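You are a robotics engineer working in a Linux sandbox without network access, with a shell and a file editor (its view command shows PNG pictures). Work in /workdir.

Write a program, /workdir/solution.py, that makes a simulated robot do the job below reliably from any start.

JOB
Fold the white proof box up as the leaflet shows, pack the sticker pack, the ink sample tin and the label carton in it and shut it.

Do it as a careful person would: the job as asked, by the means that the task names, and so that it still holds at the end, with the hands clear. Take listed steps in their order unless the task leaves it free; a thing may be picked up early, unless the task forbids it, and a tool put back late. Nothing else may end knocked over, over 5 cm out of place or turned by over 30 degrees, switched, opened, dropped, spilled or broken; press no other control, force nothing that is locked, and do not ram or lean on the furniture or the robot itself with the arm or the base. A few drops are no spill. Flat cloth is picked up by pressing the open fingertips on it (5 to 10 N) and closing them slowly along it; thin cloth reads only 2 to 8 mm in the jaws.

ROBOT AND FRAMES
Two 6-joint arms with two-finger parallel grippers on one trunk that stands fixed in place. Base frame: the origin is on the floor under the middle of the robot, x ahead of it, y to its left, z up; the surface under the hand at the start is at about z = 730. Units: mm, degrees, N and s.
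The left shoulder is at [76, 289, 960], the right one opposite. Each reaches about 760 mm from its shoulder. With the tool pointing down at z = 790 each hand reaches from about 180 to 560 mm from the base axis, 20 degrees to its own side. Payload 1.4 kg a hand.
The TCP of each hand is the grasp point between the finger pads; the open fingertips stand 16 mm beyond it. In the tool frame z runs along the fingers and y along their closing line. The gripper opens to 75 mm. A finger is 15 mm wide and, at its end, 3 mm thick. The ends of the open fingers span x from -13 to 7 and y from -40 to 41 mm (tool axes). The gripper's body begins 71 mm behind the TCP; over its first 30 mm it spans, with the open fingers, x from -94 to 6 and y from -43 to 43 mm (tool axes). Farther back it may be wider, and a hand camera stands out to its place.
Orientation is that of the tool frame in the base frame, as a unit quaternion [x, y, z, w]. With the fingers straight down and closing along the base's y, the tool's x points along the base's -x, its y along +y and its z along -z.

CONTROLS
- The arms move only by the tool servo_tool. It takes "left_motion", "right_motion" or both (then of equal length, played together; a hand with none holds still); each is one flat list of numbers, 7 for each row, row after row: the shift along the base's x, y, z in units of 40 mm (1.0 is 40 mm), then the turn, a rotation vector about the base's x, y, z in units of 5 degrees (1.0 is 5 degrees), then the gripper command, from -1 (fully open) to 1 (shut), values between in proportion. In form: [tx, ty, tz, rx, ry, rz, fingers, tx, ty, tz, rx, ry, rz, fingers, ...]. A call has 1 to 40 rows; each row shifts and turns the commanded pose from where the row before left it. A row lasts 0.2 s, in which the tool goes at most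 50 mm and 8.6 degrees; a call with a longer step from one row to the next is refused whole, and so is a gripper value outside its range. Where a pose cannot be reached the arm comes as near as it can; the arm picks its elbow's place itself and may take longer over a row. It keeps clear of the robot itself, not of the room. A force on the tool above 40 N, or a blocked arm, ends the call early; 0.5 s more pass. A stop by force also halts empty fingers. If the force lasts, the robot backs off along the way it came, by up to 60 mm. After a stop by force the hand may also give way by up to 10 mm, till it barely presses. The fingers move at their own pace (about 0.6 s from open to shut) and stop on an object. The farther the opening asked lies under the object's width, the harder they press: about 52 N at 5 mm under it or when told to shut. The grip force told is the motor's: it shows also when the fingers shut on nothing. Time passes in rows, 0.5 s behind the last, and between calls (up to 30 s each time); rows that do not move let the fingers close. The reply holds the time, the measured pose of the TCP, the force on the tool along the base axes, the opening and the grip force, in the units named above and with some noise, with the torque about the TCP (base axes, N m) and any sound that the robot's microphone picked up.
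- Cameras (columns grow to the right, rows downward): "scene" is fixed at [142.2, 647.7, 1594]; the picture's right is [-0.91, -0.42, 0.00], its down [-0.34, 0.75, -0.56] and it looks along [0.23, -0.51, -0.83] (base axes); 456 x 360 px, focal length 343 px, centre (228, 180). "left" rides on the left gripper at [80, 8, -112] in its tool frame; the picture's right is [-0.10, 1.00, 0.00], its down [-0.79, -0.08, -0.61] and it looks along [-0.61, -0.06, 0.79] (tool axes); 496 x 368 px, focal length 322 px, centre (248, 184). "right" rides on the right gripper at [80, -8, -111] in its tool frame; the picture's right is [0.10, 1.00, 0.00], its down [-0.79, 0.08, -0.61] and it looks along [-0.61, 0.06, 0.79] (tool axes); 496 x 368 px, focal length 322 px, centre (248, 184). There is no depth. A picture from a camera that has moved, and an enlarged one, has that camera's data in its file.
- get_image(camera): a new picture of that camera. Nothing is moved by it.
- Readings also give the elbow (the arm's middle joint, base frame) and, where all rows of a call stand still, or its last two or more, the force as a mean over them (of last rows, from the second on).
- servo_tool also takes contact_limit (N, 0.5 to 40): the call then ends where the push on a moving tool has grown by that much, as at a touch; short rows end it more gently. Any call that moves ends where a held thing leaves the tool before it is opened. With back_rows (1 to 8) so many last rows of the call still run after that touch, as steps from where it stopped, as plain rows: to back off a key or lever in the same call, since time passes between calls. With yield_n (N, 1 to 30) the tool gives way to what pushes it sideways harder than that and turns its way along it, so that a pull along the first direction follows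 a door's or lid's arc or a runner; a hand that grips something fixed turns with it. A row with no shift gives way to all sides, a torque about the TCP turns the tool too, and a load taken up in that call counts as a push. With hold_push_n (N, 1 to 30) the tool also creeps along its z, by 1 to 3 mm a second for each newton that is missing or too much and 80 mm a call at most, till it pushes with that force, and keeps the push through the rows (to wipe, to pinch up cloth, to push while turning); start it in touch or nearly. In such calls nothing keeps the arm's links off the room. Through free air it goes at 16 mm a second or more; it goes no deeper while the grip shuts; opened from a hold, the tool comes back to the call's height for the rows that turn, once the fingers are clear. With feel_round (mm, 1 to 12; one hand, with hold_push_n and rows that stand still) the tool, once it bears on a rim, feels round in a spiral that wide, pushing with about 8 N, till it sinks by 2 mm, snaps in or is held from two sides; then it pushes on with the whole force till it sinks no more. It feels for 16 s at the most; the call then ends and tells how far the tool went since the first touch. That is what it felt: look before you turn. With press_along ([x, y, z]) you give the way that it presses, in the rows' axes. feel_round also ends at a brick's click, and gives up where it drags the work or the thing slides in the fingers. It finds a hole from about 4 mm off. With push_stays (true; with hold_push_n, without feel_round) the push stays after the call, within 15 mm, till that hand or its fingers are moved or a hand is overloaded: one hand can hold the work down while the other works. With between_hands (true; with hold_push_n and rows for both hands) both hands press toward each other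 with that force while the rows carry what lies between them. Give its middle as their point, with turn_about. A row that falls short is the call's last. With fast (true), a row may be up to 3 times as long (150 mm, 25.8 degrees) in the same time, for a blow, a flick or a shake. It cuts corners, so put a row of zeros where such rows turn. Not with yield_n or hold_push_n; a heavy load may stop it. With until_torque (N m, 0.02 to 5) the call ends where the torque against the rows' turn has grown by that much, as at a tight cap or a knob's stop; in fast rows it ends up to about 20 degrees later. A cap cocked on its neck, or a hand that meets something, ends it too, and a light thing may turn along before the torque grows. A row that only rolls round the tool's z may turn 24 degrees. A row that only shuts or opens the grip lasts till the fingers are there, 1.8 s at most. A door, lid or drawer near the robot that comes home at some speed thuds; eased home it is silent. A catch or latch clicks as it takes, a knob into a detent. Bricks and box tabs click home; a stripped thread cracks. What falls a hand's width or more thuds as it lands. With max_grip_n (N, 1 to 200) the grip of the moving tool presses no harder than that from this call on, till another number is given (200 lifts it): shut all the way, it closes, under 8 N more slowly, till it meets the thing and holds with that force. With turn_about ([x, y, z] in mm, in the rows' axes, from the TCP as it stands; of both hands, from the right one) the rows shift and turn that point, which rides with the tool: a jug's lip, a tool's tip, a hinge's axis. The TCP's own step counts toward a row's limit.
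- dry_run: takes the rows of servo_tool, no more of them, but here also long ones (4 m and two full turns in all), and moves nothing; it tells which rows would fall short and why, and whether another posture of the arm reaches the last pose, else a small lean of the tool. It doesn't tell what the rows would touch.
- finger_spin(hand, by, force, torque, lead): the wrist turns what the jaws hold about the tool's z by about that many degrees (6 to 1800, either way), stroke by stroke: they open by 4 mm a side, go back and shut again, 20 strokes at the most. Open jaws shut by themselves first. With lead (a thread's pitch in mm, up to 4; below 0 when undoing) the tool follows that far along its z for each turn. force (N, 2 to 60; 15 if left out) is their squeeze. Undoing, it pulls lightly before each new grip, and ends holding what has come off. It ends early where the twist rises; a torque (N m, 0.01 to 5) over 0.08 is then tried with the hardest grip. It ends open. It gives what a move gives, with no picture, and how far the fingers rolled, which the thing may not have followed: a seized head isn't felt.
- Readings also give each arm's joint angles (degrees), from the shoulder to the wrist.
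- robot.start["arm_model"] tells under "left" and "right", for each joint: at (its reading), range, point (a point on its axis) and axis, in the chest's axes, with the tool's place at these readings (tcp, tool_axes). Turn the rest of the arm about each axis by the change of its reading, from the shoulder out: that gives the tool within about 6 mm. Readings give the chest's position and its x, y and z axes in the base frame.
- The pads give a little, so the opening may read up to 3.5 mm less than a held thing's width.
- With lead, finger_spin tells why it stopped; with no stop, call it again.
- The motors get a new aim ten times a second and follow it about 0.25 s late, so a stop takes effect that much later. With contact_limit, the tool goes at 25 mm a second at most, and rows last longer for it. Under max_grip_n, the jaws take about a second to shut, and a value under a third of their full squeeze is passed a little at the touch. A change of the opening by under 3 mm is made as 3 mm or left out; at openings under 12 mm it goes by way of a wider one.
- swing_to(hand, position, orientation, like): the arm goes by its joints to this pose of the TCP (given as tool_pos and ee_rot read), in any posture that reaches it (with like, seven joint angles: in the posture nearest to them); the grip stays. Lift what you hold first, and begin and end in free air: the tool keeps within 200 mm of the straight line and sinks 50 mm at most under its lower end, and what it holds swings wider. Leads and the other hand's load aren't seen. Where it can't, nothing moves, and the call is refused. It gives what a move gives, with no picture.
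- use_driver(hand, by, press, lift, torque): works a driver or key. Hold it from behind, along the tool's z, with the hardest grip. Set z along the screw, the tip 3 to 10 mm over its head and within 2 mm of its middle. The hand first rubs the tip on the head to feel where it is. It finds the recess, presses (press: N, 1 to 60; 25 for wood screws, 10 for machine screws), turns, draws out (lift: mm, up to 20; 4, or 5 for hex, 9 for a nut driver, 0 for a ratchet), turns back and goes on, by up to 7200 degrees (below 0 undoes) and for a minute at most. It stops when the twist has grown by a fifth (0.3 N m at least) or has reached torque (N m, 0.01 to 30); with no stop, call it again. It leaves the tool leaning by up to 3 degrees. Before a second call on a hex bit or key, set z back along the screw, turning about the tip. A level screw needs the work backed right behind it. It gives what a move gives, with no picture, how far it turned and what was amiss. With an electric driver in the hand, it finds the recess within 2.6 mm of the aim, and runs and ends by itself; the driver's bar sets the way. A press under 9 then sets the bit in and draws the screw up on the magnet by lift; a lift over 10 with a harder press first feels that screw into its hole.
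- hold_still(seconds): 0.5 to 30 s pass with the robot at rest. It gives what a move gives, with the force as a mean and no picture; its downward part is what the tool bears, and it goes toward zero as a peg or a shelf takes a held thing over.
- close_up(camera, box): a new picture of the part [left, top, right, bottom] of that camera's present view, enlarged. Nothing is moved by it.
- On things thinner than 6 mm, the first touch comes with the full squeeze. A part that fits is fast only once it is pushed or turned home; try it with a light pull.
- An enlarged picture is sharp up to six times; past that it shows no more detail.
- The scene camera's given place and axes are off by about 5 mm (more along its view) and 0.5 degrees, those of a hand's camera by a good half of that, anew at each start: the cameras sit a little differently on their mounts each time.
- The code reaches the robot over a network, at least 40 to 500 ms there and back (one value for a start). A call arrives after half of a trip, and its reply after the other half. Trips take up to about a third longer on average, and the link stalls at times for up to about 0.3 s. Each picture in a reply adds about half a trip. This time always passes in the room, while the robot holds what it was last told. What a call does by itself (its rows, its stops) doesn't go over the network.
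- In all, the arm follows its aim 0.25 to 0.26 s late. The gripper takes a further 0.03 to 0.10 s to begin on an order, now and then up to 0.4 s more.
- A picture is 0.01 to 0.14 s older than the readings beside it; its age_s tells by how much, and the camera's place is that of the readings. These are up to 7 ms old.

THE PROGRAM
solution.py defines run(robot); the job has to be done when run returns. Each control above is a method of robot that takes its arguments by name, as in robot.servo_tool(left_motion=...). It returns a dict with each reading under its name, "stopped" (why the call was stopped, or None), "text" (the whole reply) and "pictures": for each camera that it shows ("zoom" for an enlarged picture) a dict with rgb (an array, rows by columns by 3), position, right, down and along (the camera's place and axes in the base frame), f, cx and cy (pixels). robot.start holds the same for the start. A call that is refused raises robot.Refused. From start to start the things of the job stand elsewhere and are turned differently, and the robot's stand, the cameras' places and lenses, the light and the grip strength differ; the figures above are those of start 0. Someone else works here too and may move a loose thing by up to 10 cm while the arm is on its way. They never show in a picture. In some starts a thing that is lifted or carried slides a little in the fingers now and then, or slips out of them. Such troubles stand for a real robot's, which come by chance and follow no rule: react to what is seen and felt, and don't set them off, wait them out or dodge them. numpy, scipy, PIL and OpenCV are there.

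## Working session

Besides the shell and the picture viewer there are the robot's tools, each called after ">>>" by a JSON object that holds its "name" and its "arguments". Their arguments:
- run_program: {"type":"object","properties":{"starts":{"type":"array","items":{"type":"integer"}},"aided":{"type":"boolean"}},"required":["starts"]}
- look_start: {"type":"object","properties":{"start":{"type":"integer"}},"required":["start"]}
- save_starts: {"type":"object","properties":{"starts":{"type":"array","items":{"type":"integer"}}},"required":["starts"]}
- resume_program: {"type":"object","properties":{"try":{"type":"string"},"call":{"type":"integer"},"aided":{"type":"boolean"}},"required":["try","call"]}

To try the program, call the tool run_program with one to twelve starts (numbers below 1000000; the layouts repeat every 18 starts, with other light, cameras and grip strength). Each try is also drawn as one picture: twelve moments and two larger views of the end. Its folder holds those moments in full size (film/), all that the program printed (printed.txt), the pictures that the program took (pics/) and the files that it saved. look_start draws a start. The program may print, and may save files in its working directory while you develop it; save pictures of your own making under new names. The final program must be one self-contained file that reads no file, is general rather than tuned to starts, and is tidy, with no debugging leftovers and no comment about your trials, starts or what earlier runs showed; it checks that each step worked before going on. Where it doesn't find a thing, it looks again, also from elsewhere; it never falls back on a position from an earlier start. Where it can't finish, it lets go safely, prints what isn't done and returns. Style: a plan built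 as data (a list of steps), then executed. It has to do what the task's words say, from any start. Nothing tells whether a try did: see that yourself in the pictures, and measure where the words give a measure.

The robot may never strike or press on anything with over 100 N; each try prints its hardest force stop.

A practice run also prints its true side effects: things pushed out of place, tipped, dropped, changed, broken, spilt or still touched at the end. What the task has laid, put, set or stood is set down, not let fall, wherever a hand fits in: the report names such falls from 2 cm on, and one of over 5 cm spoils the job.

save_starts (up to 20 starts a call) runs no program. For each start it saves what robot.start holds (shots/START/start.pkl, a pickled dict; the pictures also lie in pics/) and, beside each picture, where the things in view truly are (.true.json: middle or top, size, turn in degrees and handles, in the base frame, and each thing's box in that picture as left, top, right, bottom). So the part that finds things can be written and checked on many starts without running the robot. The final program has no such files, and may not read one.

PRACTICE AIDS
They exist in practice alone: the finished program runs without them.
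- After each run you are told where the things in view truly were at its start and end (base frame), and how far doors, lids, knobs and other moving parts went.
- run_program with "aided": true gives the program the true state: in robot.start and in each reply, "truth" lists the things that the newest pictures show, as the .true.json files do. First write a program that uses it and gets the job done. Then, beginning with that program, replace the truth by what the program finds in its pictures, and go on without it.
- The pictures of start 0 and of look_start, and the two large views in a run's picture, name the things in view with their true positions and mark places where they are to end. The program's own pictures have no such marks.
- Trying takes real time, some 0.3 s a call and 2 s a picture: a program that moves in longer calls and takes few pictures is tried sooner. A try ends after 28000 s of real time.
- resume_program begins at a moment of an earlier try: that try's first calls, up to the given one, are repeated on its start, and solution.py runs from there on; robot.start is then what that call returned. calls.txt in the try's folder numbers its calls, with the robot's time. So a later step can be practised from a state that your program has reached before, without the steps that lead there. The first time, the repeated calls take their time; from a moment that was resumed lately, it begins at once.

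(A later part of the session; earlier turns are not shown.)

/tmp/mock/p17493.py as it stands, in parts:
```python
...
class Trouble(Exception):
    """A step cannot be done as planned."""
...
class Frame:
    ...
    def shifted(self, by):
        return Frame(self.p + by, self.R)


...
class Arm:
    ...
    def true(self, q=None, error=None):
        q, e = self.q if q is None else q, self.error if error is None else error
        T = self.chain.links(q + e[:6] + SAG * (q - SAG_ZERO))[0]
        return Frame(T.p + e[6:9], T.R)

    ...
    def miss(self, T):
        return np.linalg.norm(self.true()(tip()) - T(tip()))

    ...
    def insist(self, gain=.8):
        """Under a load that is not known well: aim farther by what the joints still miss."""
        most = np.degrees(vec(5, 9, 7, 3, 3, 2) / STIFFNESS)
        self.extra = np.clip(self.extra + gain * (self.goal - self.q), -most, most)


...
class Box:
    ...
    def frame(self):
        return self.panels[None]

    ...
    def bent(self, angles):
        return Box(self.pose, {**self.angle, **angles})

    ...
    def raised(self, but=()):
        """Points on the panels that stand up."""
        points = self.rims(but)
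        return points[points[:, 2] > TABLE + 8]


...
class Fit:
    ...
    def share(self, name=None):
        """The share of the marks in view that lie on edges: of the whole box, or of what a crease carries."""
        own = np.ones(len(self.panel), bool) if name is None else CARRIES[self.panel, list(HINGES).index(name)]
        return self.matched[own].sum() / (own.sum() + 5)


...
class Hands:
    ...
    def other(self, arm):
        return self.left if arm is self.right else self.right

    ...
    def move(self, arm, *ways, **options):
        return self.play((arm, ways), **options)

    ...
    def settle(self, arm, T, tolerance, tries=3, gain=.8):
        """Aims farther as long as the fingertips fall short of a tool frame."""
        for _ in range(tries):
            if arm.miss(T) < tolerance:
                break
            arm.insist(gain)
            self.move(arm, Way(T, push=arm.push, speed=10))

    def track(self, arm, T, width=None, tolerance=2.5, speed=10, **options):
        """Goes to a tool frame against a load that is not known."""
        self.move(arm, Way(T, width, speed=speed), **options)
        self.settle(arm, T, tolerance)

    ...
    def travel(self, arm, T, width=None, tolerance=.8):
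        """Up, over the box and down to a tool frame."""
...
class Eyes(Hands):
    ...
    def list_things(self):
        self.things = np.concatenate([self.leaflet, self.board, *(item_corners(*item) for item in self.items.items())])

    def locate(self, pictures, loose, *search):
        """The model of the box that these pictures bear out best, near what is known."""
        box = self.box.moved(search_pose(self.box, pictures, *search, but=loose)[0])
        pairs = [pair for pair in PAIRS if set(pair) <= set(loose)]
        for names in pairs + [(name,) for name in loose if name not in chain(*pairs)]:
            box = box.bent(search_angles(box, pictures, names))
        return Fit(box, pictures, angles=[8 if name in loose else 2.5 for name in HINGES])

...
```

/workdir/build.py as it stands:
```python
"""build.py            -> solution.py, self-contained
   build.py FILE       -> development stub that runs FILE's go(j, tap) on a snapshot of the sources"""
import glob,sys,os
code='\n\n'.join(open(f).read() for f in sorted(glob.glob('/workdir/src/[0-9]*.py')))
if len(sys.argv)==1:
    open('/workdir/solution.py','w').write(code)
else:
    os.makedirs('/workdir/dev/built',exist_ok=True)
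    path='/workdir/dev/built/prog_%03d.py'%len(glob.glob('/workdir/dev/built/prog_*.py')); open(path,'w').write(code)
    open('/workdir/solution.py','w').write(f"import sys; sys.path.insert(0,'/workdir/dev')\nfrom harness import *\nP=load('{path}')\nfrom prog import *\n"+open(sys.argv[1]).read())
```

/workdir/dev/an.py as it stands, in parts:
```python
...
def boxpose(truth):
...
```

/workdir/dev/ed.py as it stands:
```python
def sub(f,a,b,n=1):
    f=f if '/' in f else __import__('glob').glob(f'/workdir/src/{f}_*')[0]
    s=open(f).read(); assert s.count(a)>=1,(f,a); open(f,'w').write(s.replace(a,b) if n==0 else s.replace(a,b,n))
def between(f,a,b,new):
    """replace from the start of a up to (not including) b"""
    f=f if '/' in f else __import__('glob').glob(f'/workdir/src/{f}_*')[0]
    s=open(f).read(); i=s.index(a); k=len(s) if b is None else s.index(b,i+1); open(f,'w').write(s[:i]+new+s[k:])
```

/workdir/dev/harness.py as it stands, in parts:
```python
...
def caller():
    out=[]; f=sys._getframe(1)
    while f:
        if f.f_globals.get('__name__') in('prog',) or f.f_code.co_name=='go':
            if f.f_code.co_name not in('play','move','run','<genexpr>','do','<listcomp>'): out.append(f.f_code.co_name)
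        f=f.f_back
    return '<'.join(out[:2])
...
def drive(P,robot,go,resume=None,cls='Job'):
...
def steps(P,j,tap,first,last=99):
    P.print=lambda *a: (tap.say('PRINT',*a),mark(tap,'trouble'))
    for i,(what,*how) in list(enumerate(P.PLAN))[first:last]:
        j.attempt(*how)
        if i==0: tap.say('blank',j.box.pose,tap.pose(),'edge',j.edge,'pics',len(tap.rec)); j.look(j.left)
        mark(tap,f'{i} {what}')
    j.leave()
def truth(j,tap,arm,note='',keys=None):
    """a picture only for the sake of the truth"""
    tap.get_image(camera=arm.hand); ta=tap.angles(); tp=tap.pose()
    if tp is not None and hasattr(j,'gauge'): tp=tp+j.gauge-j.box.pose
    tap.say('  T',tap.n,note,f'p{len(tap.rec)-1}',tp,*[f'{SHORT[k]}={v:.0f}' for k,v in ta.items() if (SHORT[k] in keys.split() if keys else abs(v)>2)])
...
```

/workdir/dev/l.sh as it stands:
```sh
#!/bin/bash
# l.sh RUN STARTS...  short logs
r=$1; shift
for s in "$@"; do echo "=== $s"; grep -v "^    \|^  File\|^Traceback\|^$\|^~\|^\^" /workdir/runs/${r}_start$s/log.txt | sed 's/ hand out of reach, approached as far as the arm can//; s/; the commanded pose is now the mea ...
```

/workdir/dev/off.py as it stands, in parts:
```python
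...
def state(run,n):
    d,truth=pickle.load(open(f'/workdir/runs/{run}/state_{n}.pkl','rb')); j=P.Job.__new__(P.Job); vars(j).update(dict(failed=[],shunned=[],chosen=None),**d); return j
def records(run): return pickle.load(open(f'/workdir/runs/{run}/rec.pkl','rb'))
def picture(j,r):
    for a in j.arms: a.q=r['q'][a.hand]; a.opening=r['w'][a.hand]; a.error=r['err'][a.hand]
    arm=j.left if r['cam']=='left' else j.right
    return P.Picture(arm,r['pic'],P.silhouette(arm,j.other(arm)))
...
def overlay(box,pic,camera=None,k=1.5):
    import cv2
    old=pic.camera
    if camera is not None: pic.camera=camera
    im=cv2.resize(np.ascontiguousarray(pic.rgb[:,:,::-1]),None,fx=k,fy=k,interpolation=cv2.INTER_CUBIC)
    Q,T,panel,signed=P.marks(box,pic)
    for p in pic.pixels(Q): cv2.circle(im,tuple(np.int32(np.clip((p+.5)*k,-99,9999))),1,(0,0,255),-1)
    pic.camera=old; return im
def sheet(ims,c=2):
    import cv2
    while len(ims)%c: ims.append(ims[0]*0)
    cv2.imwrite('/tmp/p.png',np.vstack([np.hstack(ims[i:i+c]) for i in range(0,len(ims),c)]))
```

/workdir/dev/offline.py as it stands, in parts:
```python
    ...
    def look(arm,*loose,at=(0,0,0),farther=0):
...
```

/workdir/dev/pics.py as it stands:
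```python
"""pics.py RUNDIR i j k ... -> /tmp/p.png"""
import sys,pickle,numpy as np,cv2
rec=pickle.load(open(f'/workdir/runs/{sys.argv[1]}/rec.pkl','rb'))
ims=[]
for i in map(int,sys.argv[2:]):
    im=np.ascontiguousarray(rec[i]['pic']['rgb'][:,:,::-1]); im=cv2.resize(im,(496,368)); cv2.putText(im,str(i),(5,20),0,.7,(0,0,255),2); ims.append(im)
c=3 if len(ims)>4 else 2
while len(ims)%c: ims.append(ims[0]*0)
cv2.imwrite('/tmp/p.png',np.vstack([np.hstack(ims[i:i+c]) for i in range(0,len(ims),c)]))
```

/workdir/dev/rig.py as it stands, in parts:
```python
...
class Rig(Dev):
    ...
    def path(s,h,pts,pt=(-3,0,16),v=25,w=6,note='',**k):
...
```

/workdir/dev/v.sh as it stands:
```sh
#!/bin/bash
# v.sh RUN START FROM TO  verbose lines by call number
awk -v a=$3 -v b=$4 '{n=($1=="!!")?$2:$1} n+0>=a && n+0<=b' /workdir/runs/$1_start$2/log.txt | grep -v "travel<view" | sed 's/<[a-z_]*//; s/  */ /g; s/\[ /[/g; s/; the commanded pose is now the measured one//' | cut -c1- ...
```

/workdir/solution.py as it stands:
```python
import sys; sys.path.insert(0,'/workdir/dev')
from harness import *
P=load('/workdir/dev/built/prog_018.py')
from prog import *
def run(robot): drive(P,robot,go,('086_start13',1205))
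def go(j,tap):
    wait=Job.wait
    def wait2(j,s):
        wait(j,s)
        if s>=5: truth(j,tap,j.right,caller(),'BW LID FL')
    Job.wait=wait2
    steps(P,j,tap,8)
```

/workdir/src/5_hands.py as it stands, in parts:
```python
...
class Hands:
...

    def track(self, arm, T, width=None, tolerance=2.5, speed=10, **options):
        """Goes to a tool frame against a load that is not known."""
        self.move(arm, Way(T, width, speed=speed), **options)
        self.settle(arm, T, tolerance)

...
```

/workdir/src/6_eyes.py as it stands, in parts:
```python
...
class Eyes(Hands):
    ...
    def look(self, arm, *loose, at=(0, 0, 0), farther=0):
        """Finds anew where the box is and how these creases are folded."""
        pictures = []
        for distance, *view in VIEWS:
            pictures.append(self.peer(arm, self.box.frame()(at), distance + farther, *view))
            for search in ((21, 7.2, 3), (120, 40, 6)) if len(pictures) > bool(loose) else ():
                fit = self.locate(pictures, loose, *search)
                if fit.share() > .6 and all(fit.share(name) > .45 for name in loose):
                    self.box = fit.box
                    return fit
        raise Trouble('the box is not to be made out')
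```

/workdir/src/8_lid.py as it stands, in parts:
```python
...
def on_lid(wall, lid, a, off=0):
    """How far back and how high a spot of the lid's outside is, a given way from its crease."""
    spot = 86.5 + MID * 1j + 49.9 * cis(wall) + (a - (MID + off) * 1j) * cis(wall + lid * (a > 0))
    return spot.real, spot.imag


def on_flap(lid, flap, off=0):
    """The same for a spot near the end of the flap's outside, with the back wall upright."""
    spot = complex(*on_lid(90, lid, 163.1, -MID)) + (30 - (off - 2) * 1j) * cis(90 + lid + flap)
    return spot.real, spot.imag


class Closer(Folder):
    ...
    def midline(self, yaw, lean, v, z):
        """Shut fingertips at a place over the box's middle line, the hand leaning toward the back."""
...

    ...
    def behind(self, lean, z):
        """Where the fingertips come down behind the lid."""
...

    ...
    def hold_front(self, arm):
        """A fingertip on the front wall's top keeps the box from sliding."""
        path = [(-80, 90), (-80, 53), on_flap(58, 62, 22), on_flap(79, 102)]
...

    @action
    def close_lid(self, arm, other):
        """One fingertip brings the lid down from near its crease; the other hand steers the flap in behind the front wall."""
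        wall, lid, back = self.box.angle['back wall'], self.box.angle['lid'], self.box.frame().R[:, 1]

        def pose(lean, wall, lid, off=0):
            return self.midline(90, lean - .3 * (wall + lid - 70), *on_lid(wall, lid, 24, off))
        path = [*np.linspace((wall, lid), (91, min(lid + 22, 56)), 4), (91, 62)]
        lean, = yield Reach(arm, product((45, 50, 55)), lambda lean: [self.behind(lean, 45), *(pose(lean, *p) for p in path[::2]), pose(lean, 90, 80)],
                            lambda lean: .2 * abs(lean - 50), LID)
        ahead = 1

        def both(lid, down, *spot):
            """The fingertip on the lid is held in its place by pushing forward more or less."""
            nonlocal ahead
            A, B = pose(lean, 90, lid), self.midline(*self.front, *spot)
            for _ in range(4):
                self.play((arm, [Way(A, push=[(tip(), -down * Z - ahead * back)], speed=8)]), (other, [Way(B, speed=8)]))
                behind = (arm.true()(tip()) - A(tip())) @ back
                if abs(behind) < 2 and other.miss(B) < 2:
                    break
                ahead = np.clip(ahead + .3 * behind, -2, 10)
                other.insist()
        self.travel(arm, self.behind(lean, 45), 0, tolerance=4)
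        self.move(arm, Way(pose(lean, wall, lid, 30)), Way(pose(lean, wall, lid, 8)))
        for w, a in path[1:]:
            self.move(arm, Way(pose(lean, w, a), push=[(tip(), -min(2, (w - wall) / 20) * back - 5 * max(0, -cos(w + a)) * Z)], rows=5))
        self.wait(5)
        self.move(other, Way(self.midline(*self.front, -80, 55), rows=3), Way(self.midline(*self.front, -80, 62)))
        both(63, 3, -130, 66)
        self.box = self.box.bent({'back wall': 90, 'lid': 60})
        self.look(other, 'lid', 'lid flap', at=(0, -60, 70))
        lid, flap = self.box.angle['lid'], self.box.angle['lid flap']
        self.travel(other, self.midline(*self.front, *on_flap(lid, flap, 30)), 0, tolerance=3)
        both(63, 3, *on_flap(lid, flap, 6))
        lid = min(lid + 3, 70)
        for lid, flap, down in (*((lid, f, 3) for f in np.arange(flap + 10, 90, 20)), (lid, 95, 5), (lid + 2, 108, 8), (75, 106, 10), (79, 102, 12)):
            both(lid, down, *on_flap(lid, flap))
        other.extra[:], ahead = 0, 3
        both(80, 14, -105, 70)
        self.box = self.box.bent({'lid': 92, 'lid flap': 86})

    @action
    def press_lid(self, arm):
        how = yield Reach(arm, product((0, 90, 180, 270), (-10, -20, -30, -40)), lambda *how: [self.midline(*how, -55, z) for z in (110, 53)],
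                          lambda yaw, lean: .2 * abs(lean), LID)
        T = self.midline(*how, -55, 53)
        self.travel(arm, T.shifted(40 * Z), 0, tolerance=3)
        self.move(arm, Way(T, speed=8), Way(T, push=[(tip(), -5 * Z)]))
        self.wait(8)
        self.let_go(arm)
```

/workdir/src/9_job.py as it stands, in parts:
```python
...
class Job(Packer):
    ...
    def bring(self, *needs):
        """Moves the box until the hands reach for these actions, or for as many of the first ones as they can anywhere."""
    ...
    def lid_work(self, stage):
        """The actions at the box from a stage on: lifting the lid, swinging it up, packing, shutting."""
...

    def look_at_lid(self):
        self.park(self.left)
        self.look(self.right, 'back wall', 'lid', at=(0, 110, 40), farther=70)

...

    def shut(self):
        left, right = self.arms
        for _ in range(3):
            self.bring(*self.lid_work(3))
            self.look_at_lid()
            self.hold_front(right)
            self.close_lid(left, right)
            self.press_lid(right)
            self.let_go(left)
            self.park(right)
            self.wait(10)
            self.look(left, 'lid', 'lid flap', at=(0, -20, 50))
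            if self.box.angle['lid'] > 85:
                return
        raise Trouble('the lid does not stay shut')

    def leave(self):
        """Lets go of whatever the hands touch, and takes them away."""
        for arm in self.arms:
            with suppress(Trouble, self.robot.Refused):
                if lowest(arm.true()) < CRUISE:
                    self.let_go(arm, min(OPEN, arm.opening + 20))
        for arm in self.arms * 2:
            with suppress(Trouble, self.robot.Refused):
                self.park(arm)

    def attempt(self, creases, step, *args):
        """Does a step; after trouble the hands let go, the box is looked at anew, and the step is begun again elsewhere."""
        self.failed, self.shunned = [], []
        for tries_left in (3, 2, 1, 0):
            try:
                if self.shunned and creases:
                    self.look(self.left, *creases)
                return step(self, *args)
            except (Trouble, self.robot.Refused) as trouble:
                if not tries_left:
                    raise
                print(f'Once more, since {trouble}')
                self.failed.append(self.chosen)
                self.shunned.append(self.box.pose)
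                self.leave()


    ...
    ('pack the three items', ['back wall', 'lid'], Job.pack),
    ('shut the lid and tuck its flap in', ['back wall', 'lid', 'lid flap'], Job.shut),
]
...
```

>>> {"name": "resume_program", "arguments": {"try": "086_start13", "call": 1205, "aided": true}}

```text
start 13: the program ran to its end; ended at 2662 s after 273 calls; force stops 0; side effects: none; picture: runs/088_start13/film.png
truly, at the start (base frame, mm): white proof box middle [362.0, 59.0, 731.0], turned -11.0 degrees; sticker pack middle [306.0, -268.0, 749.0], turned -82.0 degrees; white proof box inside top [362.0, 61.0, 733.0], turned -11.0 degrees; ink sample tin middle [394.0, -265.0, 753.0], turned -85.0 degrees; label carton middle [483.0, -249.0, 752.0], turned -89.0 degrees; white proof box left side middle [247.0, 81.0, 731.0], turned to 0.0 degrees (shut 90.0, open 0.0); proofs board middle [398.0, -260.0, 737.0], turned -85.0 degrees; white proof box left front ear middle [226.0, -29.0, 731.0], turned to -0.0 degrees (shut 90.0, open 0.0); white proof box front wall middle [340.0, -51.0, 731.0], turned to -0.0 degrees (shut 90.0, open 0.0); white proof box inner wall middle [330.0, -106.0, 731.0], turned to -0.0 degrees (shut 90.0, open 0.0); white proof box wall top middle [335.0, -79.0, 731.0], turned to -0.0 degrees (shut 90.0, open 0.0); white proof box left back ear middle [269.0, 190.0, 731.0], turned to 0.0 degrees (shut 90.0, open 0.0); white proof box back wall middle [383.0, 169.0, 731.0], turned to -0.0 degrees (shut 90.0, open 0.0); white proof box right side middle [476.0, 37.0, 731.0], turned to 0.0 degrees (shut 90.0, open 0.0); white proof box right front ear middle [455.0, -74.0, 731.0], turned to -0.0 degrees (shut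 90.0, open 0.0); white proof box right back ear middle [497.0, 146.0, 731.0], turned to 0.0 degrees (shut 90.0, open 0.0)
truly, at the end (base frame, mm): white proof box middle [368.0, 47.0, 731.0], turned 1.0 degrees; sticker pack middle [338.0, 79.0, 743.0], turned 1.0 degrees; white proof box inside top [368.0, 49.0, 733.0], turned 1.0 degrees; ink sample tin middle [416.0, 81.0, 747.0], turned -36.0 degrees; label carton middle [383.0, 21.0, 746.0], turned -180.0 degrees; white proof box lid flap middle [367.0, 201.0, 937.0], turned to 65.2 degrees (shut 90.0, open 0.0); white proof box lid middle [367.0, 192.0, 846.0], turned to 26.5 degrees (shut 90.0, open 0.0); white proof box left lid wing middle [278.0, 174.0, 854.0], turned to 85.9 degrees (shut 90.0, open 0.0); white proof box right lid wing middle [454.0, 176.0, 854.0], turned to 89.5 degrees (shut 90.0, open 0.0); proofs board middle [398.0, -260.0, 737.0], turned -85.0 degrees; white proof box left back ear middle [303.0, 132.0, 757.0], turned to 85.4 degrees (shut 90.0, open 0.0); white proof box back wall middle [367.0, 151.0, 750.0], turned to 46.2 degrees (shut 90.0, open 0.0); white proof box right back ear middle [431.0, 133.0, 757.0], turned to 85.5 degrees (shut 90.0, open 0.0); white proof box wall top middle [369.0, -37.0, 782.0], turned to 77.8 degrees (shut 90.0, open 0.0); white proof box left side middle [276.0, 46.0, 757.0], turned to 88.6 degrees (shut 90.0, open 0.0); white proof box right side middle [460.0, 48.0, 757.0], turned to 88.6 degrees (shut 90.0, open 0.0)
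truly, parts that move: white proof box left side turns from 90 (shut) to 0 (open) degrees: 0 at the start, 0 to 88.6 on the way, 88.6 at the end; white proof box left front ear turns from 90 (shut) to 0 (open) degrees: -0 at the start, -0 to 89.9 on the way, 89.7 at the end; white proof box front wall turns from 90 (shut) to 0 (open) degrees: -0 at the start, -0 to 89.6 on the way, 89.6 at the end; white proof box inner wall turns from 90 (shut) to 0 (open) degrees: -0 at the start, -0 to 101.2 on the way, 101.2 at the end; white proof box wall top turns from 90 (shut) to 0 (open) degrees: -0 at the start, -0 to 77.9 on the way, 77.8 at the end; white proof box left back ear turns from 90 (shut) to 0 (open) degrees: 0 at the start, 0 to 90.1 on the way, 85.4 at the end; white proof box back wall turns from 90 (shut) to 0 (open) degrees: -0 at the start, -0.2 to 90.5 on the way, 46.2 at the end; white proof box right side turns from 90 (shut) to 0 (open) degrees: 0 at the start, 0 to 88.7 on the way, 88.6 at the end
```

```bash
cd /workdir; dev/l.sh 088 13
```

```text
=== 13
 route lift_lid 8/8 [369.1 163.1 0.8] -> [360. 120. 0.] 2s
 carry[0,0,-1,0] p0 [360. 120. 0.1] e[-2.2 -0.3 0.1] s0.83 WT=88(78) IW=89(101) BW=-5(-0)
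 T 1230 lift_lid<raise_lid p1 [ 2.2 -0.7 -0.1] LID=14 FL=66
 lift_lid[-1,0] p3 [365.9 117.6 -0.3] e[ 4.7 -0.7 -0.2] s0.89 WT=88(78) IW=90(101) BW=10(12) FL=61(65)
 !! 1249 swing_lid<raise_lid the right forearm leant on something, up to 5 N
 !! 1250 wait<swing_lid the right forearm leant on something, up to 4 N
 T 1251 swing_lid<raise_lid p4 [-4.7 0.7 0.2] BW=90 LID=36 FL=64
 !! 1252 swing_lid<raise_lid the right forearm leant on something, up to 4 N
 swing_lid[40] p6 [365.2 116.4 -0.5] e[ 3.9 -0.9 -0.5] s0.83 WT=88(78) IW=90(101)
== 1263 t2258 8 raise the back wall and the lid
== 1344 t2381 9 pack the three items
 transfer[0,-10,0,0] p19 [365.2 116.3 -0.5] e[ 3.9 -0.9 -0.5] s0.85 WT=88(78) IW=90(101)
 T 1364 close_lid<shut p20 [-4.9 -0.1 0.5] BW=90 LID=44 FL=64
 close_lid[50] p22 [361.6 95.2 -0.3] e[ 0.4 2. -0.3] s0.76 WT=88(78) IW=90(101) BW=90(83) LID=22(29) FL=67(64)
 T 1402 press_lid<shut p23 [ -6.4 -55. -0.7] BW=61 LID=34
 T 1409 shut<attempt p24 [ -6.4 -55. -0.7] BW=55 LID=25 FL=65
PRINT Once more, since the box is not to be made out
== 1427 t2514 trouble
PRINT Once more, since the box is not to be made out
== 1444 t2558 trouble
PRINT Once more, since the box is not to be made out
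== 1461 t2609 trouble
prog.Trouble: the box is not to be made out
end 1478 t2662
```

```bash
cd /workdir; dev/v.sh 088 13 1352 1402 | cut -c1-100 | sed 's/ w 0.0//; s/ dq.*//' | awk 'NR<=34 || NR%4==0'; python3 dev/pics.py runs/088_start13 19 20 21 22
```

```text
 1354 travel r [-0.1 -80.3 64.8] miss [-0.2 -0.3 0.8] F [-1. -0. 2.]
 1355 hold_front r [-3.3 -84.7 46.8] miss [-3.4 -4.7 -8.3] F [0. 2. 12.]
 1357 travel l [-0.7 230.2 43.8] miss [-0.7 0.4 -1.2] F [-2. -1. 1.]
 1358 close_lid l [-0.2 141.4 48. ] miss [-0.3 -1.7 -3.7] F [4. 3. -3.]
 1359 close_lid l [-0.1 116.9 65.6] miss [-0.2 0.7 -2.3] F [3. 2. -1.]
 1360 close_lid l [-1.6 94.8 69.5] miss [-1.6 1.2 -3.5] F [3. 3. -1.]
 1361 close_lid l [-2.4 78.2 64.1] miss [-2.5 7.2 -6.4] F [2. 5. 2.]
 1362 close_lid l [-2.8 73.7 60.7] miss [-2.8 8.8 -2.9] F [2. 5. 3.]
 1365 close_lid r [-4. -82.2 55.8] miss [-4.1 -2.2 -6.2] F [2. 1. -2.]
 1366 both l [-2.4 72.5 61.2] miss [-2.4 6.7 -2.4] F [2. 2. 3.]
 1366 both r [-1.1 -129.5 65.3] miss [-1.1 0.5 -0.7] F [2. 1. -2.]
 1367 both l [-2. 62. 64.] miss [-2. -3.7 0.4] F [2. 1. 0.]
 1367 both r [-1.5 -131. 64.6] miss [-1.6 -1. -1.4] F [1. 1. -1.]
 1368 both l [-2.1 63. 63.9] miss [-2.2 -2.8 0.2] F [0. 1. 1.]
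 1368 both r [-2.3 -131.4 64.7] miss [-2.4 -1.4 -1.3] F [1. 2. -2.]
 1369 both l [-1.3 65.2 63. ] miss [-1.4 -0.6 -0.7] F [2. 1. 0.]
 1369 both r [0.7 -130. 66.7] miss [0.6 0. 0.7] F [-0. 0. -1.]
 1378 travel r [0.1 -3.1 228.8] miss [0. -0.4 -3.1] F [-1. -0. -0.]
 1379 settle r [-0.5 -2.5 230. ] miss [-0.6 0.2 -1.9] F [-2. 0. -2.]
 1380 both l [-2.3 70.1 58.3] miss [-2.3 4.3 -5.3] F [2. 2. 0.]
 1380 both r [0.8 -2.9 213.4] miss [0.7 0.4 5.5] F [0. -0. 2.]
 1381 both l [-3.2 66.1 59.1] miss [-3.2 0.4 -4.6] F [4. 2. 0.]
 1381 both r [-1.1 -3.4 207.2] miss [-1.2 -0.1 -0.7] F [0. 0. 1.]
 1382 both l [-6.2 78.6 66.6] miss [-6.2 0.7 -7.2] F [-3. -1. 1.]
 1382 both r [-0.2 -11.6 189.8] miss [-0.3 -1.3 -2. ] F [0. -0. 2.]
 1383 both l [-5.7 78. 67.1] miss [-5.8 0.2 -6.8] F [-2. 1. 1.]
 1383 both r [-0.6 -10.9 190. ] miss [-0.7 -0.7 -1.8] F [-0. 0. 1.]
 1384 both l [-7.3 80.5 63. ] miss [-7.4 2.7 -10.9] F [-1. 0. 0.]
 1384 both r [-0.2 -7.6 184. ] miss [-0.3 -1.3 0.8] F [1. -1. 1.]
 1385 both l [-6.3 80. 62.5] miss [-6.3 2.2 -11.3] F [0. 1. 1.]
 1385 both r [-0.7 -6.2 180.8] miss [-0.7 0.2 -2.5] F [-2. -2. -0.]
 1386 both l [-6.6 79.8 62.2] miss [-6.6 1.9 -11.6] F [-1. 0. 2.]
 1386 both r [-2.3 -6.1 180.4] miss [-2.3 0.3 -2.8] F [-1. -0. 0.]
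 1387 both l [-6.7 77.7 62.9] miss [-6.7 -0.1 -11. ] F [2. 2. 1.]
 1388 both l [-7.8 78.3 58.9] miss [-7.8 1.2 -14.7] F [-1. 0. 2.]
 1390 both l [-11.1 63.7 43.6] miss [-11.1 0. -15.5] F [-0. 3. 4.]
 1392 both l [-10.9 63.9 42.9] miss [-11. 0.7 -14.5] F [-1. 4. 7.]
 1394 both l [-11.6 69.9 40. ] miss [-11.6 6.8 -17.1] F [0. 4. 8.]
 1396 both l [-9.2 57.3 40.5] miss [-9.2 -5.8 -16.6] F [-1. 0. 5.]
 1400 press_lid r [-5.1 -66.5 36.1] miss [-5.2 -11.6 -16.9] F [-1. 0. 0.]Traceback (most recent call last):
  File "/workdir/dev/pics.py", line 3, in <module>
    rec=pickle.load(open(f'/workdir/runs/{sys.argv[1]}/rec.pkl','rb'))
                    ~~~~^^^^^^^^^^^^^^^^^^^^^^^^^^^^^^^^^^^^^^^^^^^^^
FileNotFoundError: [Errno 2] No such file or directory: '/workdir/runs/runs/088_start13/rec.pkl'
```

View /tmp/p.png

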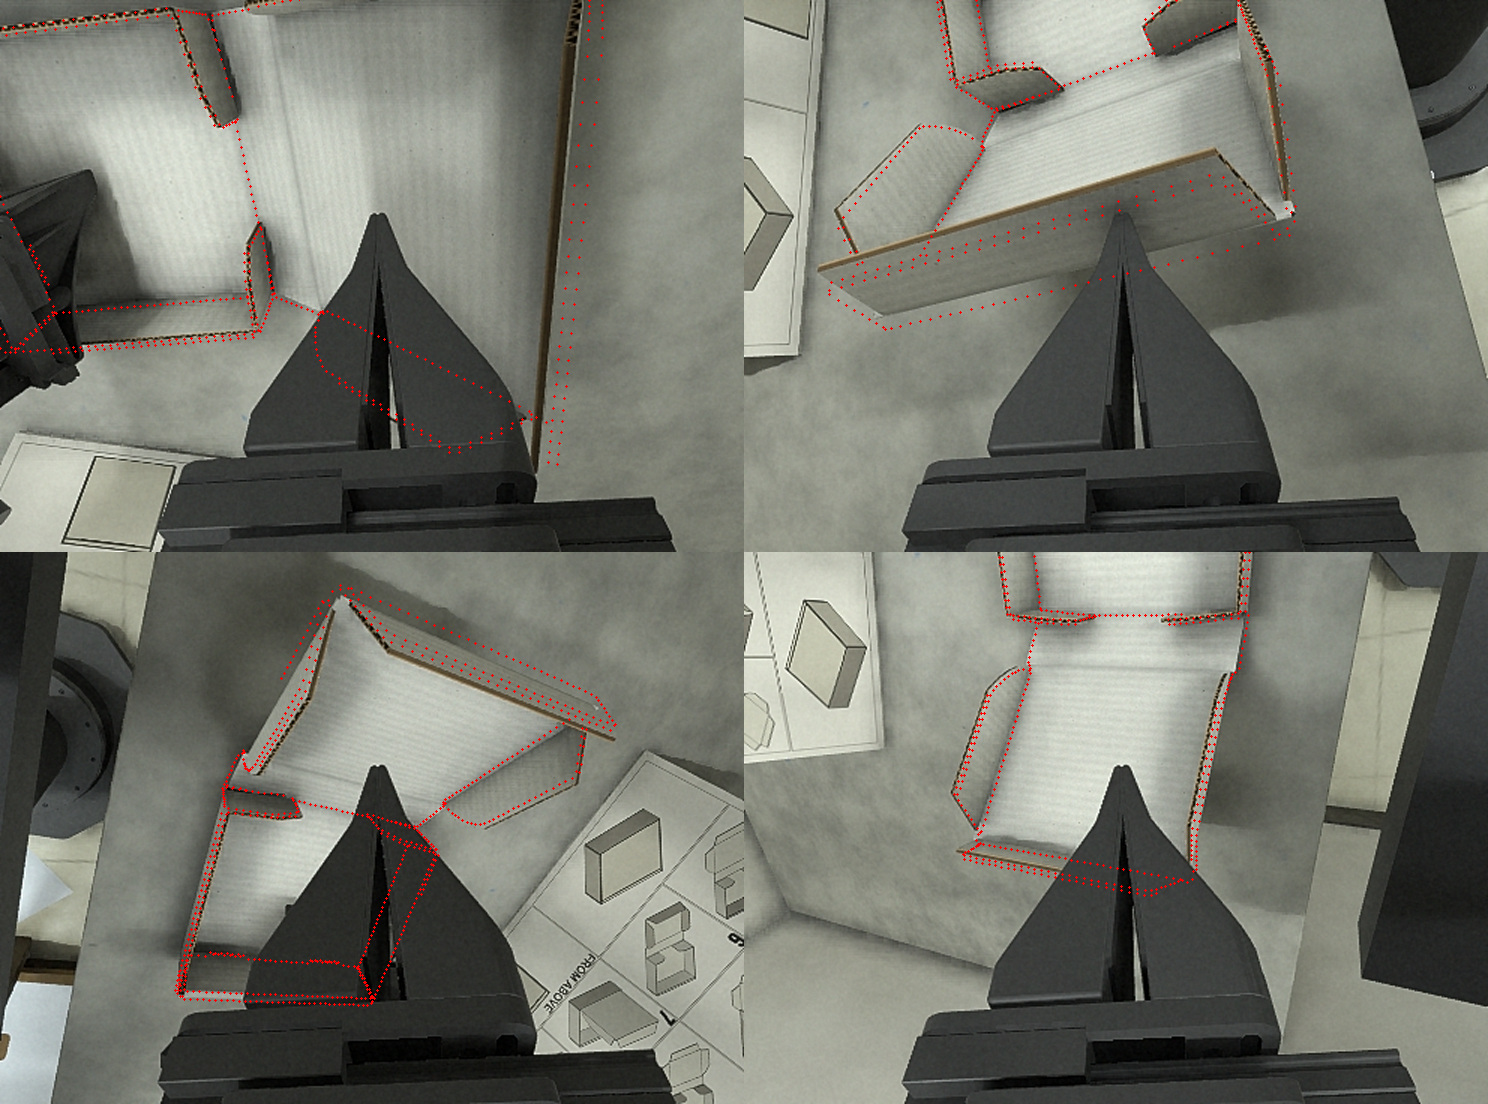

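```bash
cd /workdir; sed 's/  */ /g; s/z 73[0-9].0 tilt 0//' runs/073_start13/log.txt | cut -c1-130 | head -42; cat runs/073_start13/solution.py | tail -40 | cut -c1-190
```

```text
 ramp fore 2.6 [-0.7 68.8 56.2] w 0.0 sq 0.6 F [-1.3 1.9 8.9] lead 18
 right [ -0. -70. 64.] [ -0.9 -68.6 64.1] w 0.0 sq 8.2 F [ 0.2 -0.4 -0.6] lead 14
 pic0 [378. 131. -4.]  BW=89 LID=66 FL=78
 ramp fore 3.0 [-0.8 68.2 56.9] w 0.0 sq 0.1 F [-3. 2.8 9.5] lead 18
 right [ 0. -58. 68.] [ -0.7 -57.9 67.7] w 0.0 sq 8.1 F [-2.4 -3. -0.4] lead 12
 pic1 [378. 131. -4.]  BW=90 LID=62 FL=92
 ramp fore 3.0 [-0.4 69. 58. ] w 0.0 sq 0.0 F [ 2.3 3.1 10.1] lead 19
 right [ -0. -46. 72.] [ -1.2 -46.4 71.3] w 0.0 sq 8.1 F [-3.1 -4.2 -0.1] lead 12
 pic2 [378. 131. -4.]  LID=59 FL=106
 ramp fore 2.2 [-0.5 65.9 59.2] w 0.0 sq 0.5 F [-0.4 0.7 4.6] lead 10
 right [ -0. -62. 68.] [ -0.5 -61.8 69.8] w 0.0 sq 7.9 F [ 1.1 1. -0.3] lead 3
 pic3 [378. 128. -4.]  FL=65
 ramp fore 1.4 [-0.6 66.7 58.5] w 0.0 sq 0.3 F [-0.4 -0.5 6.1] lead 11
 right [ 0. -80. 64.] [ -0.8 -80.8 63.1] w 0.0 sq 7.9 F [ 0.5 1. -2.4] lead 8
 pic4 [378. 128. -4.]  
 free fore 0.7 [-0.6 67.1 59. ] w 0.0 sq 0.5 F [-2.6 -0.6 2.6] lead 7
 right [ 0. -118. 66.] [ -1.3 -118. 65.7] w 0.0 sq 8.5 F [ 1.6 1.7 -1.6] lead 5
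 pic5 [378. 128. -4.]  
== call 529 
 before fore 0.7 [-0.6 67.1 59. ] w 0.0 sq 0.5 F [-2.2 -1.1 3.2] lead 7
 right [ 0. -79.5 123.8] [ 1. -79.4 125. ] w 0.0 sq 8.0 F [-0.5 -1.7 0.1] lead 4
 pic6 [378. 128. -4.]  
 61 75 fore 0.7 [-0.7 68. 59.1] w 0.0 sq 0.8 F [-0.5 0.3 2.4] lead 6
 right [ 0. -75.7 106.6] [ -1.7 -76.5 105.2] w 0.0 sq 8.2 F [-1.4 -1.2 0.6] lead 5
 pic7 [377. 129. -4.]  BW=88 LID=65 FL=72
 61 95 fore 1.5 [-0.8 69.8 58.3] w 0.0 sq 0.1 F [-1.1 0.5 4.4] lead 9
 right [ 0. -66.8 101.5] [ -0.2 -65.6 101.5] w 0.0 sq 7.8 F [-1. -3.6 1.8] lead 7
 pic8 [377. 129. -4.]  BW=84 LID=68 FL=90
 63 108 fore 3.1 [-1.1 68.5 56.7] w 0.0 sq 1.0 F [1.9 4.1 8.2] lead 15
 right [ 0. -61.8 94.7] [ 1.1 -62. 92.9] w 0.0 sq 7.8 F [ 0. -4.3 1.3] lead 12
 pic9 [377. 129. -4.]  LID=71 FL=106
 75 106 fore 3.1 [-0.6 65.3 52.4] w 0.0 sq 0.1 F [ 1.1 3.6 10.2] lead 19
 right [ 0. -68.5 63.7] [ -3.6 -70.8 60.7] w 0.0 sq 8.1 F [-3. -5.2 0.9] lead 22
 pic10 [377. 129. -4.]  BW=87 LID=83
 79 102 fore 3.3 [-1.2 65.3 50.8] w 0.0 sq 0.0 F [ 1.1 4.7 12.7] lead 23
 right [ -0. -71.1 52.6] [ -0.7 -71.4 50.9] w 0.0 sq 8.1 F [-3.9 -6.1 2.3] lead 24
 pic11 [377. 129. -4.]  LID=86
 off fore 2.7 [-1.2 64.1 47.5] w 0.0 sq 0.0 F [-0.6 1.2 11.8] lead 26
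 right [ 0. -105. 70.] [ -0.3 -105.9 70.2] w 0.0 sq 7.9 F [ 1.3 2.6 -2.2] lead 5
 pic12 [377. 129. -4.]  BW=89 LID=93 FL=86
== call 557 
 dry every row is in reach
import sys
sys.path.insert(0,'/workdir/dev')
from devjob import *
def run(robot): drive(J,robot,13,go,('071_start13',506))
def go(j):
    L,R=j.arms['left'],j.arms['right']; M='M' in type(j.robot.r).__name__
    self=j; B=j.box.frame(); V=B.R[:,1]
    def hand(v,z,lean): return B*placed(turn(X, -lean) @ turn(Z, 90) @ fingers(), vec(0, v, z))
    def pose(lid): return hand(*self.on_lid(90, lid, 22), 50 - .3 * (20 + lid))
    def front(v,z): return hand(v,z,-55)
    def on_flap(lid, flap, off=0):
        spot = complex(*self.on_lid(90, lid, 163.1, -MID)) + (30 - (off-2) * 1j) * cis(90 + lid + flap)
        return front(spot.real, spot.imag)
    S=dict(fore=0)
    def both(lid,down,T,note=''):
        for k in range(4):
            j.play((L,[Way(pose(lid),push=[(tip(), -down*Z-S['fore']*V)],speed=8)]),(R,[Way(T,speed=8)]))
            e=(L.true()(tip())-pose(lid)(tip()))@V
            if abs(e)<2 and np.linalg.norm(R.true()(tip())-T(tip()))<2: break
            S['fore']=np.clip(S['fore']+.3*e,-2,10); R.insist()
        j.st(L,B,f'{note} fore {S["fore"]:.1f}'); j.st(R,B,f'  right {B.inv()(T(tip()))}'); j.look()
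    j.move(R,Way(front(-80,55),rows=3),Way(front(-80,60)))
    for v,z in ((-70,64),(-58,68),(-46,72)): both(66,9,front(v,z),'ramp')
    j.wait(10)
    for v,z in ((-62,68),(-80,64)): both(64,5,front(v,z),'ramp')
    R.extra[:]=0; S['fore']=1
    both(64,3,front(-118,66),'free')
    j.mark()
    lid,flap=j.box.angle['lid'],j.box.angle['lid flap']
    j.move(R,Way(on_flap(lid,flap,22))); both(64,3,on_flap(lid,flap,6),'before')
    top=min(lid+3,70)
    for a,f,down in ((top,flap+10,3),(top,95,5),(top+2,108,8),(75,106,10),(79,102,12)): both(a,down,on_flap(a,f),f'{a:.0f} {f:.0f}')
    R.extra[:]=0; S['fore']=3
    both(80,14,front(-105,70),'off'); j.mark()
    if j.box.angle['lid flap']>80 or M:
        j.press_lid(R); j.mark(); j.wait(10); j.let_go(L); j.look(); j.let_go(R); j.look(); j.park(R); j.park(L); j.look(); j.wait(30); j.look()
```

```bash
cd /workdir; cat > /tmp/t.py <<'EOF'
import sys; sys.path.insert(0,'/workdir/dev')
from off import *
from an import boxpose
j=state('088_start13',1427); R=records('088_start13'); print(len(R),j.box.pose,j.gauge)
pics=[picture(j,r) for r in R[29:33]]
o,y=boxpose(R[30]['truth']); print(np.array([*o[:2],y])+j.gauge)
loose=('back wall','lid','lid flap')
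for n in (2,3,4):
  for search in ((21,7.2,3),(120,40,6)):
    f=j.locate(pics[:n],loose,*search); print(n,f.box.pose,[round(f.box.angle[k]) for k in loose],'%.2f'%f.share(),[round(f.share(k),2) for k in loose])
sheet([overlay(f.box,p,c,1.2) for p,c in zip(pics,f.cameras)])
EOF
python3 /tmp/t.py
```

```text
41 [361.6  95.2  -0.3] [-9.7 -1.7 -0.1]
[360.3  45.3  -1.1]
2 [358.4  90.2  -0.9] [89, 22, 84] 0.35 [np.float64(0.31), np.float64(0.34), np.float64(0.39)]
2 [480.6 137.7  -0.3] [95, 90, 30] 0.20 [np.float64(0.03), np.float64(0.03), np.float64(0.0)]
3 [359.6  83.7  -1.2] [91, 78, 42] 0.37 [np.float64(0.29), np.float64(0.3), np.float64(0.15)]
3 [481.4 135.7  -2. ] [91, 92, 30] 0.12 [np.float64(0.06), np.float64(0.06), np.float64(0.03)]
4 [361.1  83.5  -0.6] [92, 83, 59] 0.46 [np.float64(0.45), np.float64(0.54), np.float64(0.45)]
4 [361.   46.1   0.2] [48, 26, 63] 0.46 [np.float64(0.46), np.float64(0.44), np.float64(0.18)]
```

View /tmp/p.png

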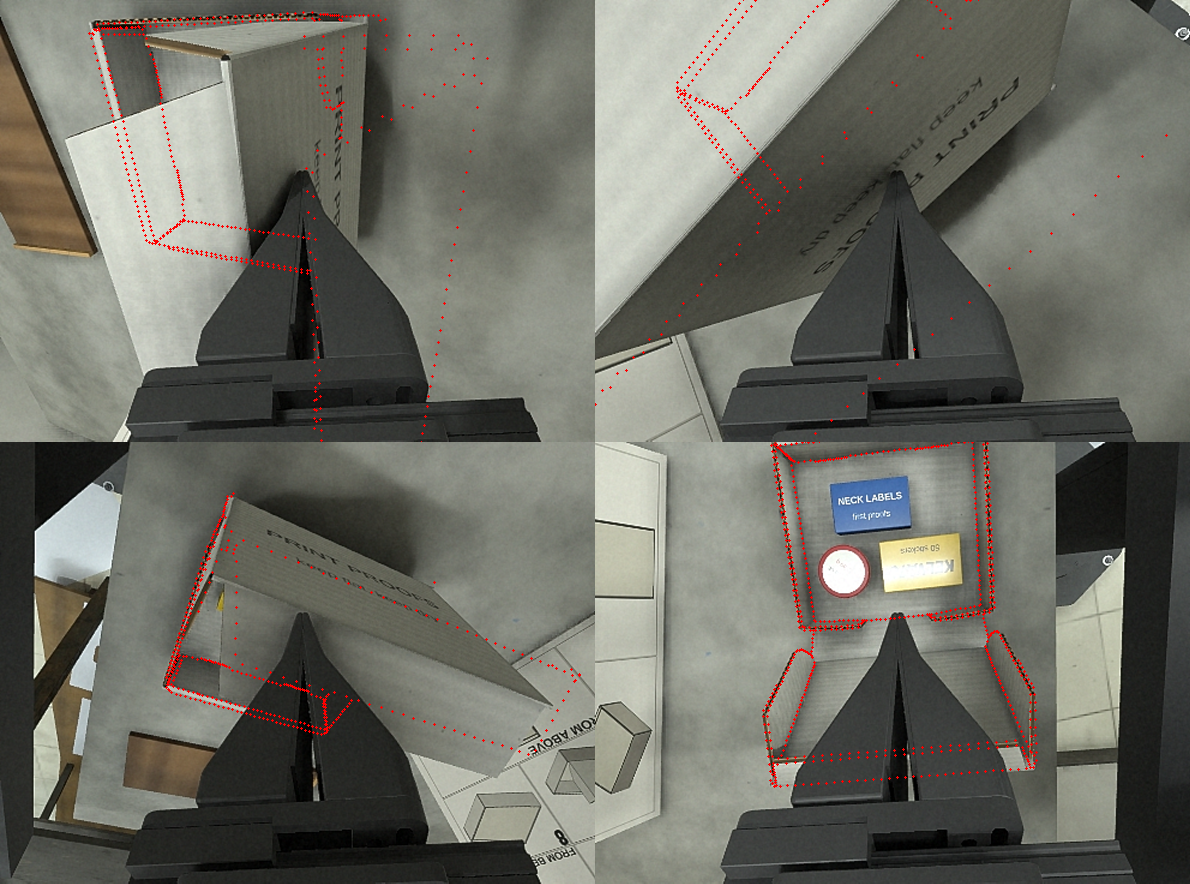

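```bash
cd /workdir; cat > /tmp/e7.py <<'EOF'
import sys; sys.path.insert(0,'/workdir/dev')
from ed import *
between('8',"    @action\n    def close_lid","    @action\n    def press_lid",'''    @action
    def close_lid(self, arm, other):
        """One fingertip brings the lid down from near its crease; the other hand steers the flap in behind the front wall."""
        wall, lid, back = self.box.angle['back wall'], self.box.angle['lid'], self.box.frame().R[:, 1]

        def pose(lean, wall, lid, off=-4):
            return self.midline(90, lean - .3 * (wall + lid - 70), *on_lid(wall, lid, 42, off))
        path = [*np.linspace((wall, lid), (90, max(lid, 44)), 4), (90, 54), (90, 62), (90, 69)]
        lean, = yield Reach(arm, product((45, 50, 55)), lambda lean: [self.behind(lean, 45), *(pose(lean, *p) for p in path[::2]), pose(lean, 90, 90)],
                            lambda lean: .2 * abs(lean - 50), LID)

        def both(A, down, ahead, spot):
            B = self.midline(*self.front, *spot)
            for _ in range(5):
                self.play((arm, [Way(A, push=[(tip(), -down * Z - ahead * back)], speed=8)]), (other, [Way(B, speed=8)]))
                if max(arm.miss(A), other.miss(B)) < 2:
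                    break
                arm.insist()
                other.insist()
        self.travel(arm, self.behind(lean, 45), 0, tolerance=4)
        self.move(arm, Way(pose(lean, wall, lid, 30)), Way(pose(lean, wall, lid, 6)))
        for wall, lid in path[1:]:
            T = pose(lean, wall, lid)
            self.move(arm, Way(T, push=[(tip(), lid / 14 * (cos(wall + lid) * Z - .8 * sin(wall + lid) * back))], speed=8))
            self.settle(arm, T, 2, tries=4)
        self.wait(12)
        self.track(arm, pose(lean, 90, 63), push=[(tip(), -3.5 * Z - .5 * back)])
        self.move(other, Way(self.midline(*self.front, -80, 55), rows=3), Way(self.midline(*self.front, -80, 62)), Way(self.midline(*self.front, -130, 66)))
        self.box = self.box.bent({'back wall': 90, 'lid': 63})
        self.look(other, 'lid', 'lid flap', at=(0, -60, 70))
        lid, flap, back = self.box.angle['lid'], self.box.angle['lid flap'], self.box.frame().R[:, 1]
        if not 50 < lid < 73:
            raise Trouble('the lid has not come half down')
        start = on_lid(90, lid, 42)
        grip = arm.true(arm.goal).shifted(-self.box.frame()((0, *start)))

        def borne(angle):
            return grip.shifted(self.box.frame()((0, *on_lid(90, angle, 42))))
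        self.travel(other, self.midline(*self.front, *on_flap(lid, flap, 30)), 0, tolerance=3)
        both(borne(lid), 3.5, .5, on_flap(lid, flap, 6))
        low = np.clip(lid + 3, 64, 69)
        for lid, flap, down in (*((low, f, 4) for f in np.arange(flap + 10, 90, 15)), (low, 95, 5), (low + 2, 108, 6), (75, 107, 7), (79, 103, 8)):
            both(borne(lid), down, 1 + max(0, flap - 65) / 14, on_flap(lid, flap))
        other.extra[:] = 0
        both(borne(86), 10, 3, (-105, 70))
        self.box = self.box.bent({'lid': 90, 'lid flap': 86})

''')
sub('5',"""    def track(self, arm, T, width=None, tolerance=2.5, speed=10, **options):""","""    def track(self, arm, T, width=None, tolerance=2.5, push=(), **options):""")
sub('5',"Way(T, width, speed=speed), **options)","Way(T, width, push, speed=10), **options)")
sub('6',"for name in loose):\n                    self.box = fit.box","for name in loose[:2]):\n                    self.box = fit.box")
sub('9',"self.look(self.right, 'back wall', 'lid', at=(0, 110, 40), farther=70)","self.look(self.right, 'back wall', 'lid', 'lid flap', at=(0, 80, 40), farther=70)")
between('9',"    def shut(","    def leave(",'''    def shut(self):
        left, right = self.arms
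        self.list_things()
        if self.box.angle['lid'] > 85:
            return
        self.bring(*self.lid_work(3))
        self.look_at_lid()
        try:
            self.hold_front(right)
            self.close_lid(left, right)
            self.press_lid(right)
        finally:
            self.things = np.concatenate([self.things, *(self.box.bent({'back wall': 50, 'lid': lid}).raised() for lid in (20, 40, 60))])
        self.leave()
        self.wait(10)
        self.look_at_lid()
        if self.box.angle['lid'] < 85:
            raise Trouble('the lid does not stay shut')

''')
sub('9',"""                if self.shunned and creases:
                    self.look(self.left, *creases)""","""                if self.shunned and 'lid' in creases:
                    self.look_at_lid()
                elif self.shunned and creases:
                    self.look(self.left, *creases)""")
sub('9',"['back wall', 'lid', 'lid flap'], Job.shut","['back wall', 'lid'], Job.shut")
EOF
python3 /tmp/e7.py; cat > dev/x_shut.py <<'EOF'
def run(robot): drive(P,robot,go,('088_start13',1344))
def go(j,tap):
    wait,play=Job.wait,Job.play
    def wait2(j,s):
        wait(j,s)
        if s>=5: truth(j,tap,j.right,caller(),'BW LID FL')
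    def play2(j,*p,**k):
        r=play(j,*p,**k)
        if len(p)==2: truth(j,tap,j.right,'both','BW LID FL')
        return r
    Job.wait=wait2; Job.play=play2
    j.attempt(*PLAN[10][1:]) if 0 else steps(P,j,tap,10)
EOF
python3 build.py dev/x_shut.py; timeout 500 python3 dev/offline.py 13 | sed 's/ .*roll104//'
```

```text
13 hold_floo lift_lid(-1,0) hold_floo swing_lid(40,)!3 transfer(0,-30,0,0) transfer(0,-30,8,0)!3 transfer(0,-30,0,0) hold_fron close_lid press_lid 20s
```

>>> {"name": "resume_program", "arguments": {"try": "088_start13", "call": 1344, "aided": true}}

```text
start 13: the program ran to its end; ended at 3138 s after 625 calls; force stops 0; side effects: none; picture: runs/089_start13/film.png
truly, at the start (base frame, mm): white proof box middle [362.0, 59.0, 731.0], turned -11.0 degrees; sticker pack middle [306.0, -268.0, 749.0], turned -82.0 degrees; white proof box inside top [362.0, 61.0, 733.0], turned -11.0 degrees; ink sample tin middle [394.0, -265.0, 753.0], turned -85.0 degrees; label carton middle [483.0, -249.0, 752.0], turned -89.0 degrees; white proof box left side middle [247.0, 81.0, 731.0], turned to 0.0 degrees (shut 90.0, open 0.0); proofs board middle [398.0, -260.0, 737.0], turned -85.0 degrees; white proof box left front ear middle [226.0, -29.0, 731.0], turned to -0.0 degrees (shut 90.0, open 0.0); white proof box front wall middle [340.0, -51.0, 731.0], turned to -0.0 degrees (shut 90.0, open 0.0); white proof box inner wall middle [330.0, -106.0, 731.0], turned to -0.0 degrees (shut 90.0, open 0.0); white proof box wall top middle [335.0, -79.0, 731.0], turned to -0.0 degrees (shut 90.0, open 0.0); white proof box left back ear middle [269.0, 190.0, 731.0], turned to 0.0 degrees (shut 90.0, open 0.0); white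 proof box back wall middle [383.0, 169.0, 731.0], turned to -0.0 degrees (shut 90.0, open 0.0); white proof box right side middle [476.0, 37.0, 731.0], turned to 0.0 degrees (shut 90.0, open 0.0); white proof box right front ear middle [455.0, -74.0, 731.0], turned to -0.0 degrees (shut 90.0, open 0.0); white proof box right back ear middle [497.0, 146.0, 731.0], turned to 0.0 degrees (shut 90.0, open 0.0)
truly, at the end (base frame, mm): white proof box middle [406.0, 172.0, 731.0], turned 0.0 degrees; sticker pack middle [373.0, 196.0, 743.0], turned 2.0 degrees; white proof box inside top [406.0, 174.0, 733.0], turned 0.0 degrees; ink sample tin middle [451.0, 198.0, 747.0], turned -37.0 degrees; label carton middle [420.0, 137.0, 746.0], turned 180.0 degrees; white proof box lid flap middle [406.0, 219.0, 938.0], turned to 31.7 degrees (shut 90.0, open 0.0); white proof box left lid wing middle [317.0, 243.0, 845.0], turned to 86.2 degrees (shut 90.0, open 0.0); white proof box left side middle [314.0, 172.0, 757.0], turned to 89.0 degrees (shut 90.0, open 0.0); white proof box left front ear middle [343.0, 89.0, 757.0], turned to 89.6 degrees (shut 90.0, open 0.0); white proof box lid middle [406.0, 262.0, 848.0], turned to 56.5 degrees (shut 90.0, open 0.0); white proof box wall top middle [405.0, 89.0, 782.0], turned to 77.5 degrees (shut 90.0, open 0.0); white proof box inner wall middle [405.0, 93.0, 758.0], turned to 101.5 degrees (shut 90.0, open 0.0); white proof box front wall middle [405.0, 86.0, 757.0], turned to 89.6 degrees (shut 90.0, open 0.0); white proof box left back ear middle [342.0, 257.0, 757.0], turned to 86.5 degrees (shut 90.0, open 0.0); white proof box right lid wing middle [493.0, 242.0, 845.0], turned to 88.2 degrees (shut 90.0, open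 0.0); white proof box back wall middle [406.0, 274.0, 752.0], turned to 52.9 degrees (shut 90.0, open 0.0)
truly, parts that move: white proof box left side turns from 90 (shut) to 0 (open) degrees: 0 at the start, 0 to 89.1 on the way, 89 at the end; white proof box left front ear turns from 90 (shut) to 0 (open) degrees: -0 at the start, -0 to 89.9 on the way, 89.6 at the end; white proof box front wall turns from 90 (shut) to 0 (open) degrees: -0 at the start, -0 to 90.4 on the way, 89.6 at the end; white proof box inner wall turns from 90 (shut) to 0 (open) degrees: -0 at the start, -0 to 101.5 on the way, 101.5 at the end; white proof box wall top turns from 90 (shut) to 0 (open) degrees: -0 at the start, -0 to 77.9 on the way, 77.5 at the end; white proof box left back ear turns from 90 (shut) to 0 (open) degrees: 0 at the start, 0 to 100.9 on the way, 86.5 at the end; white proof box back wall turns from 90 (shut) to 0 (open) degrees: -0 at the start, -0.2 to 90.6 on the way, 52.9 at the end; white proof box right side turns from 90 (shut) to 0 (open) degrees: 0 at the start, 0 to 90.8 on the way, 89.7 at the end
```

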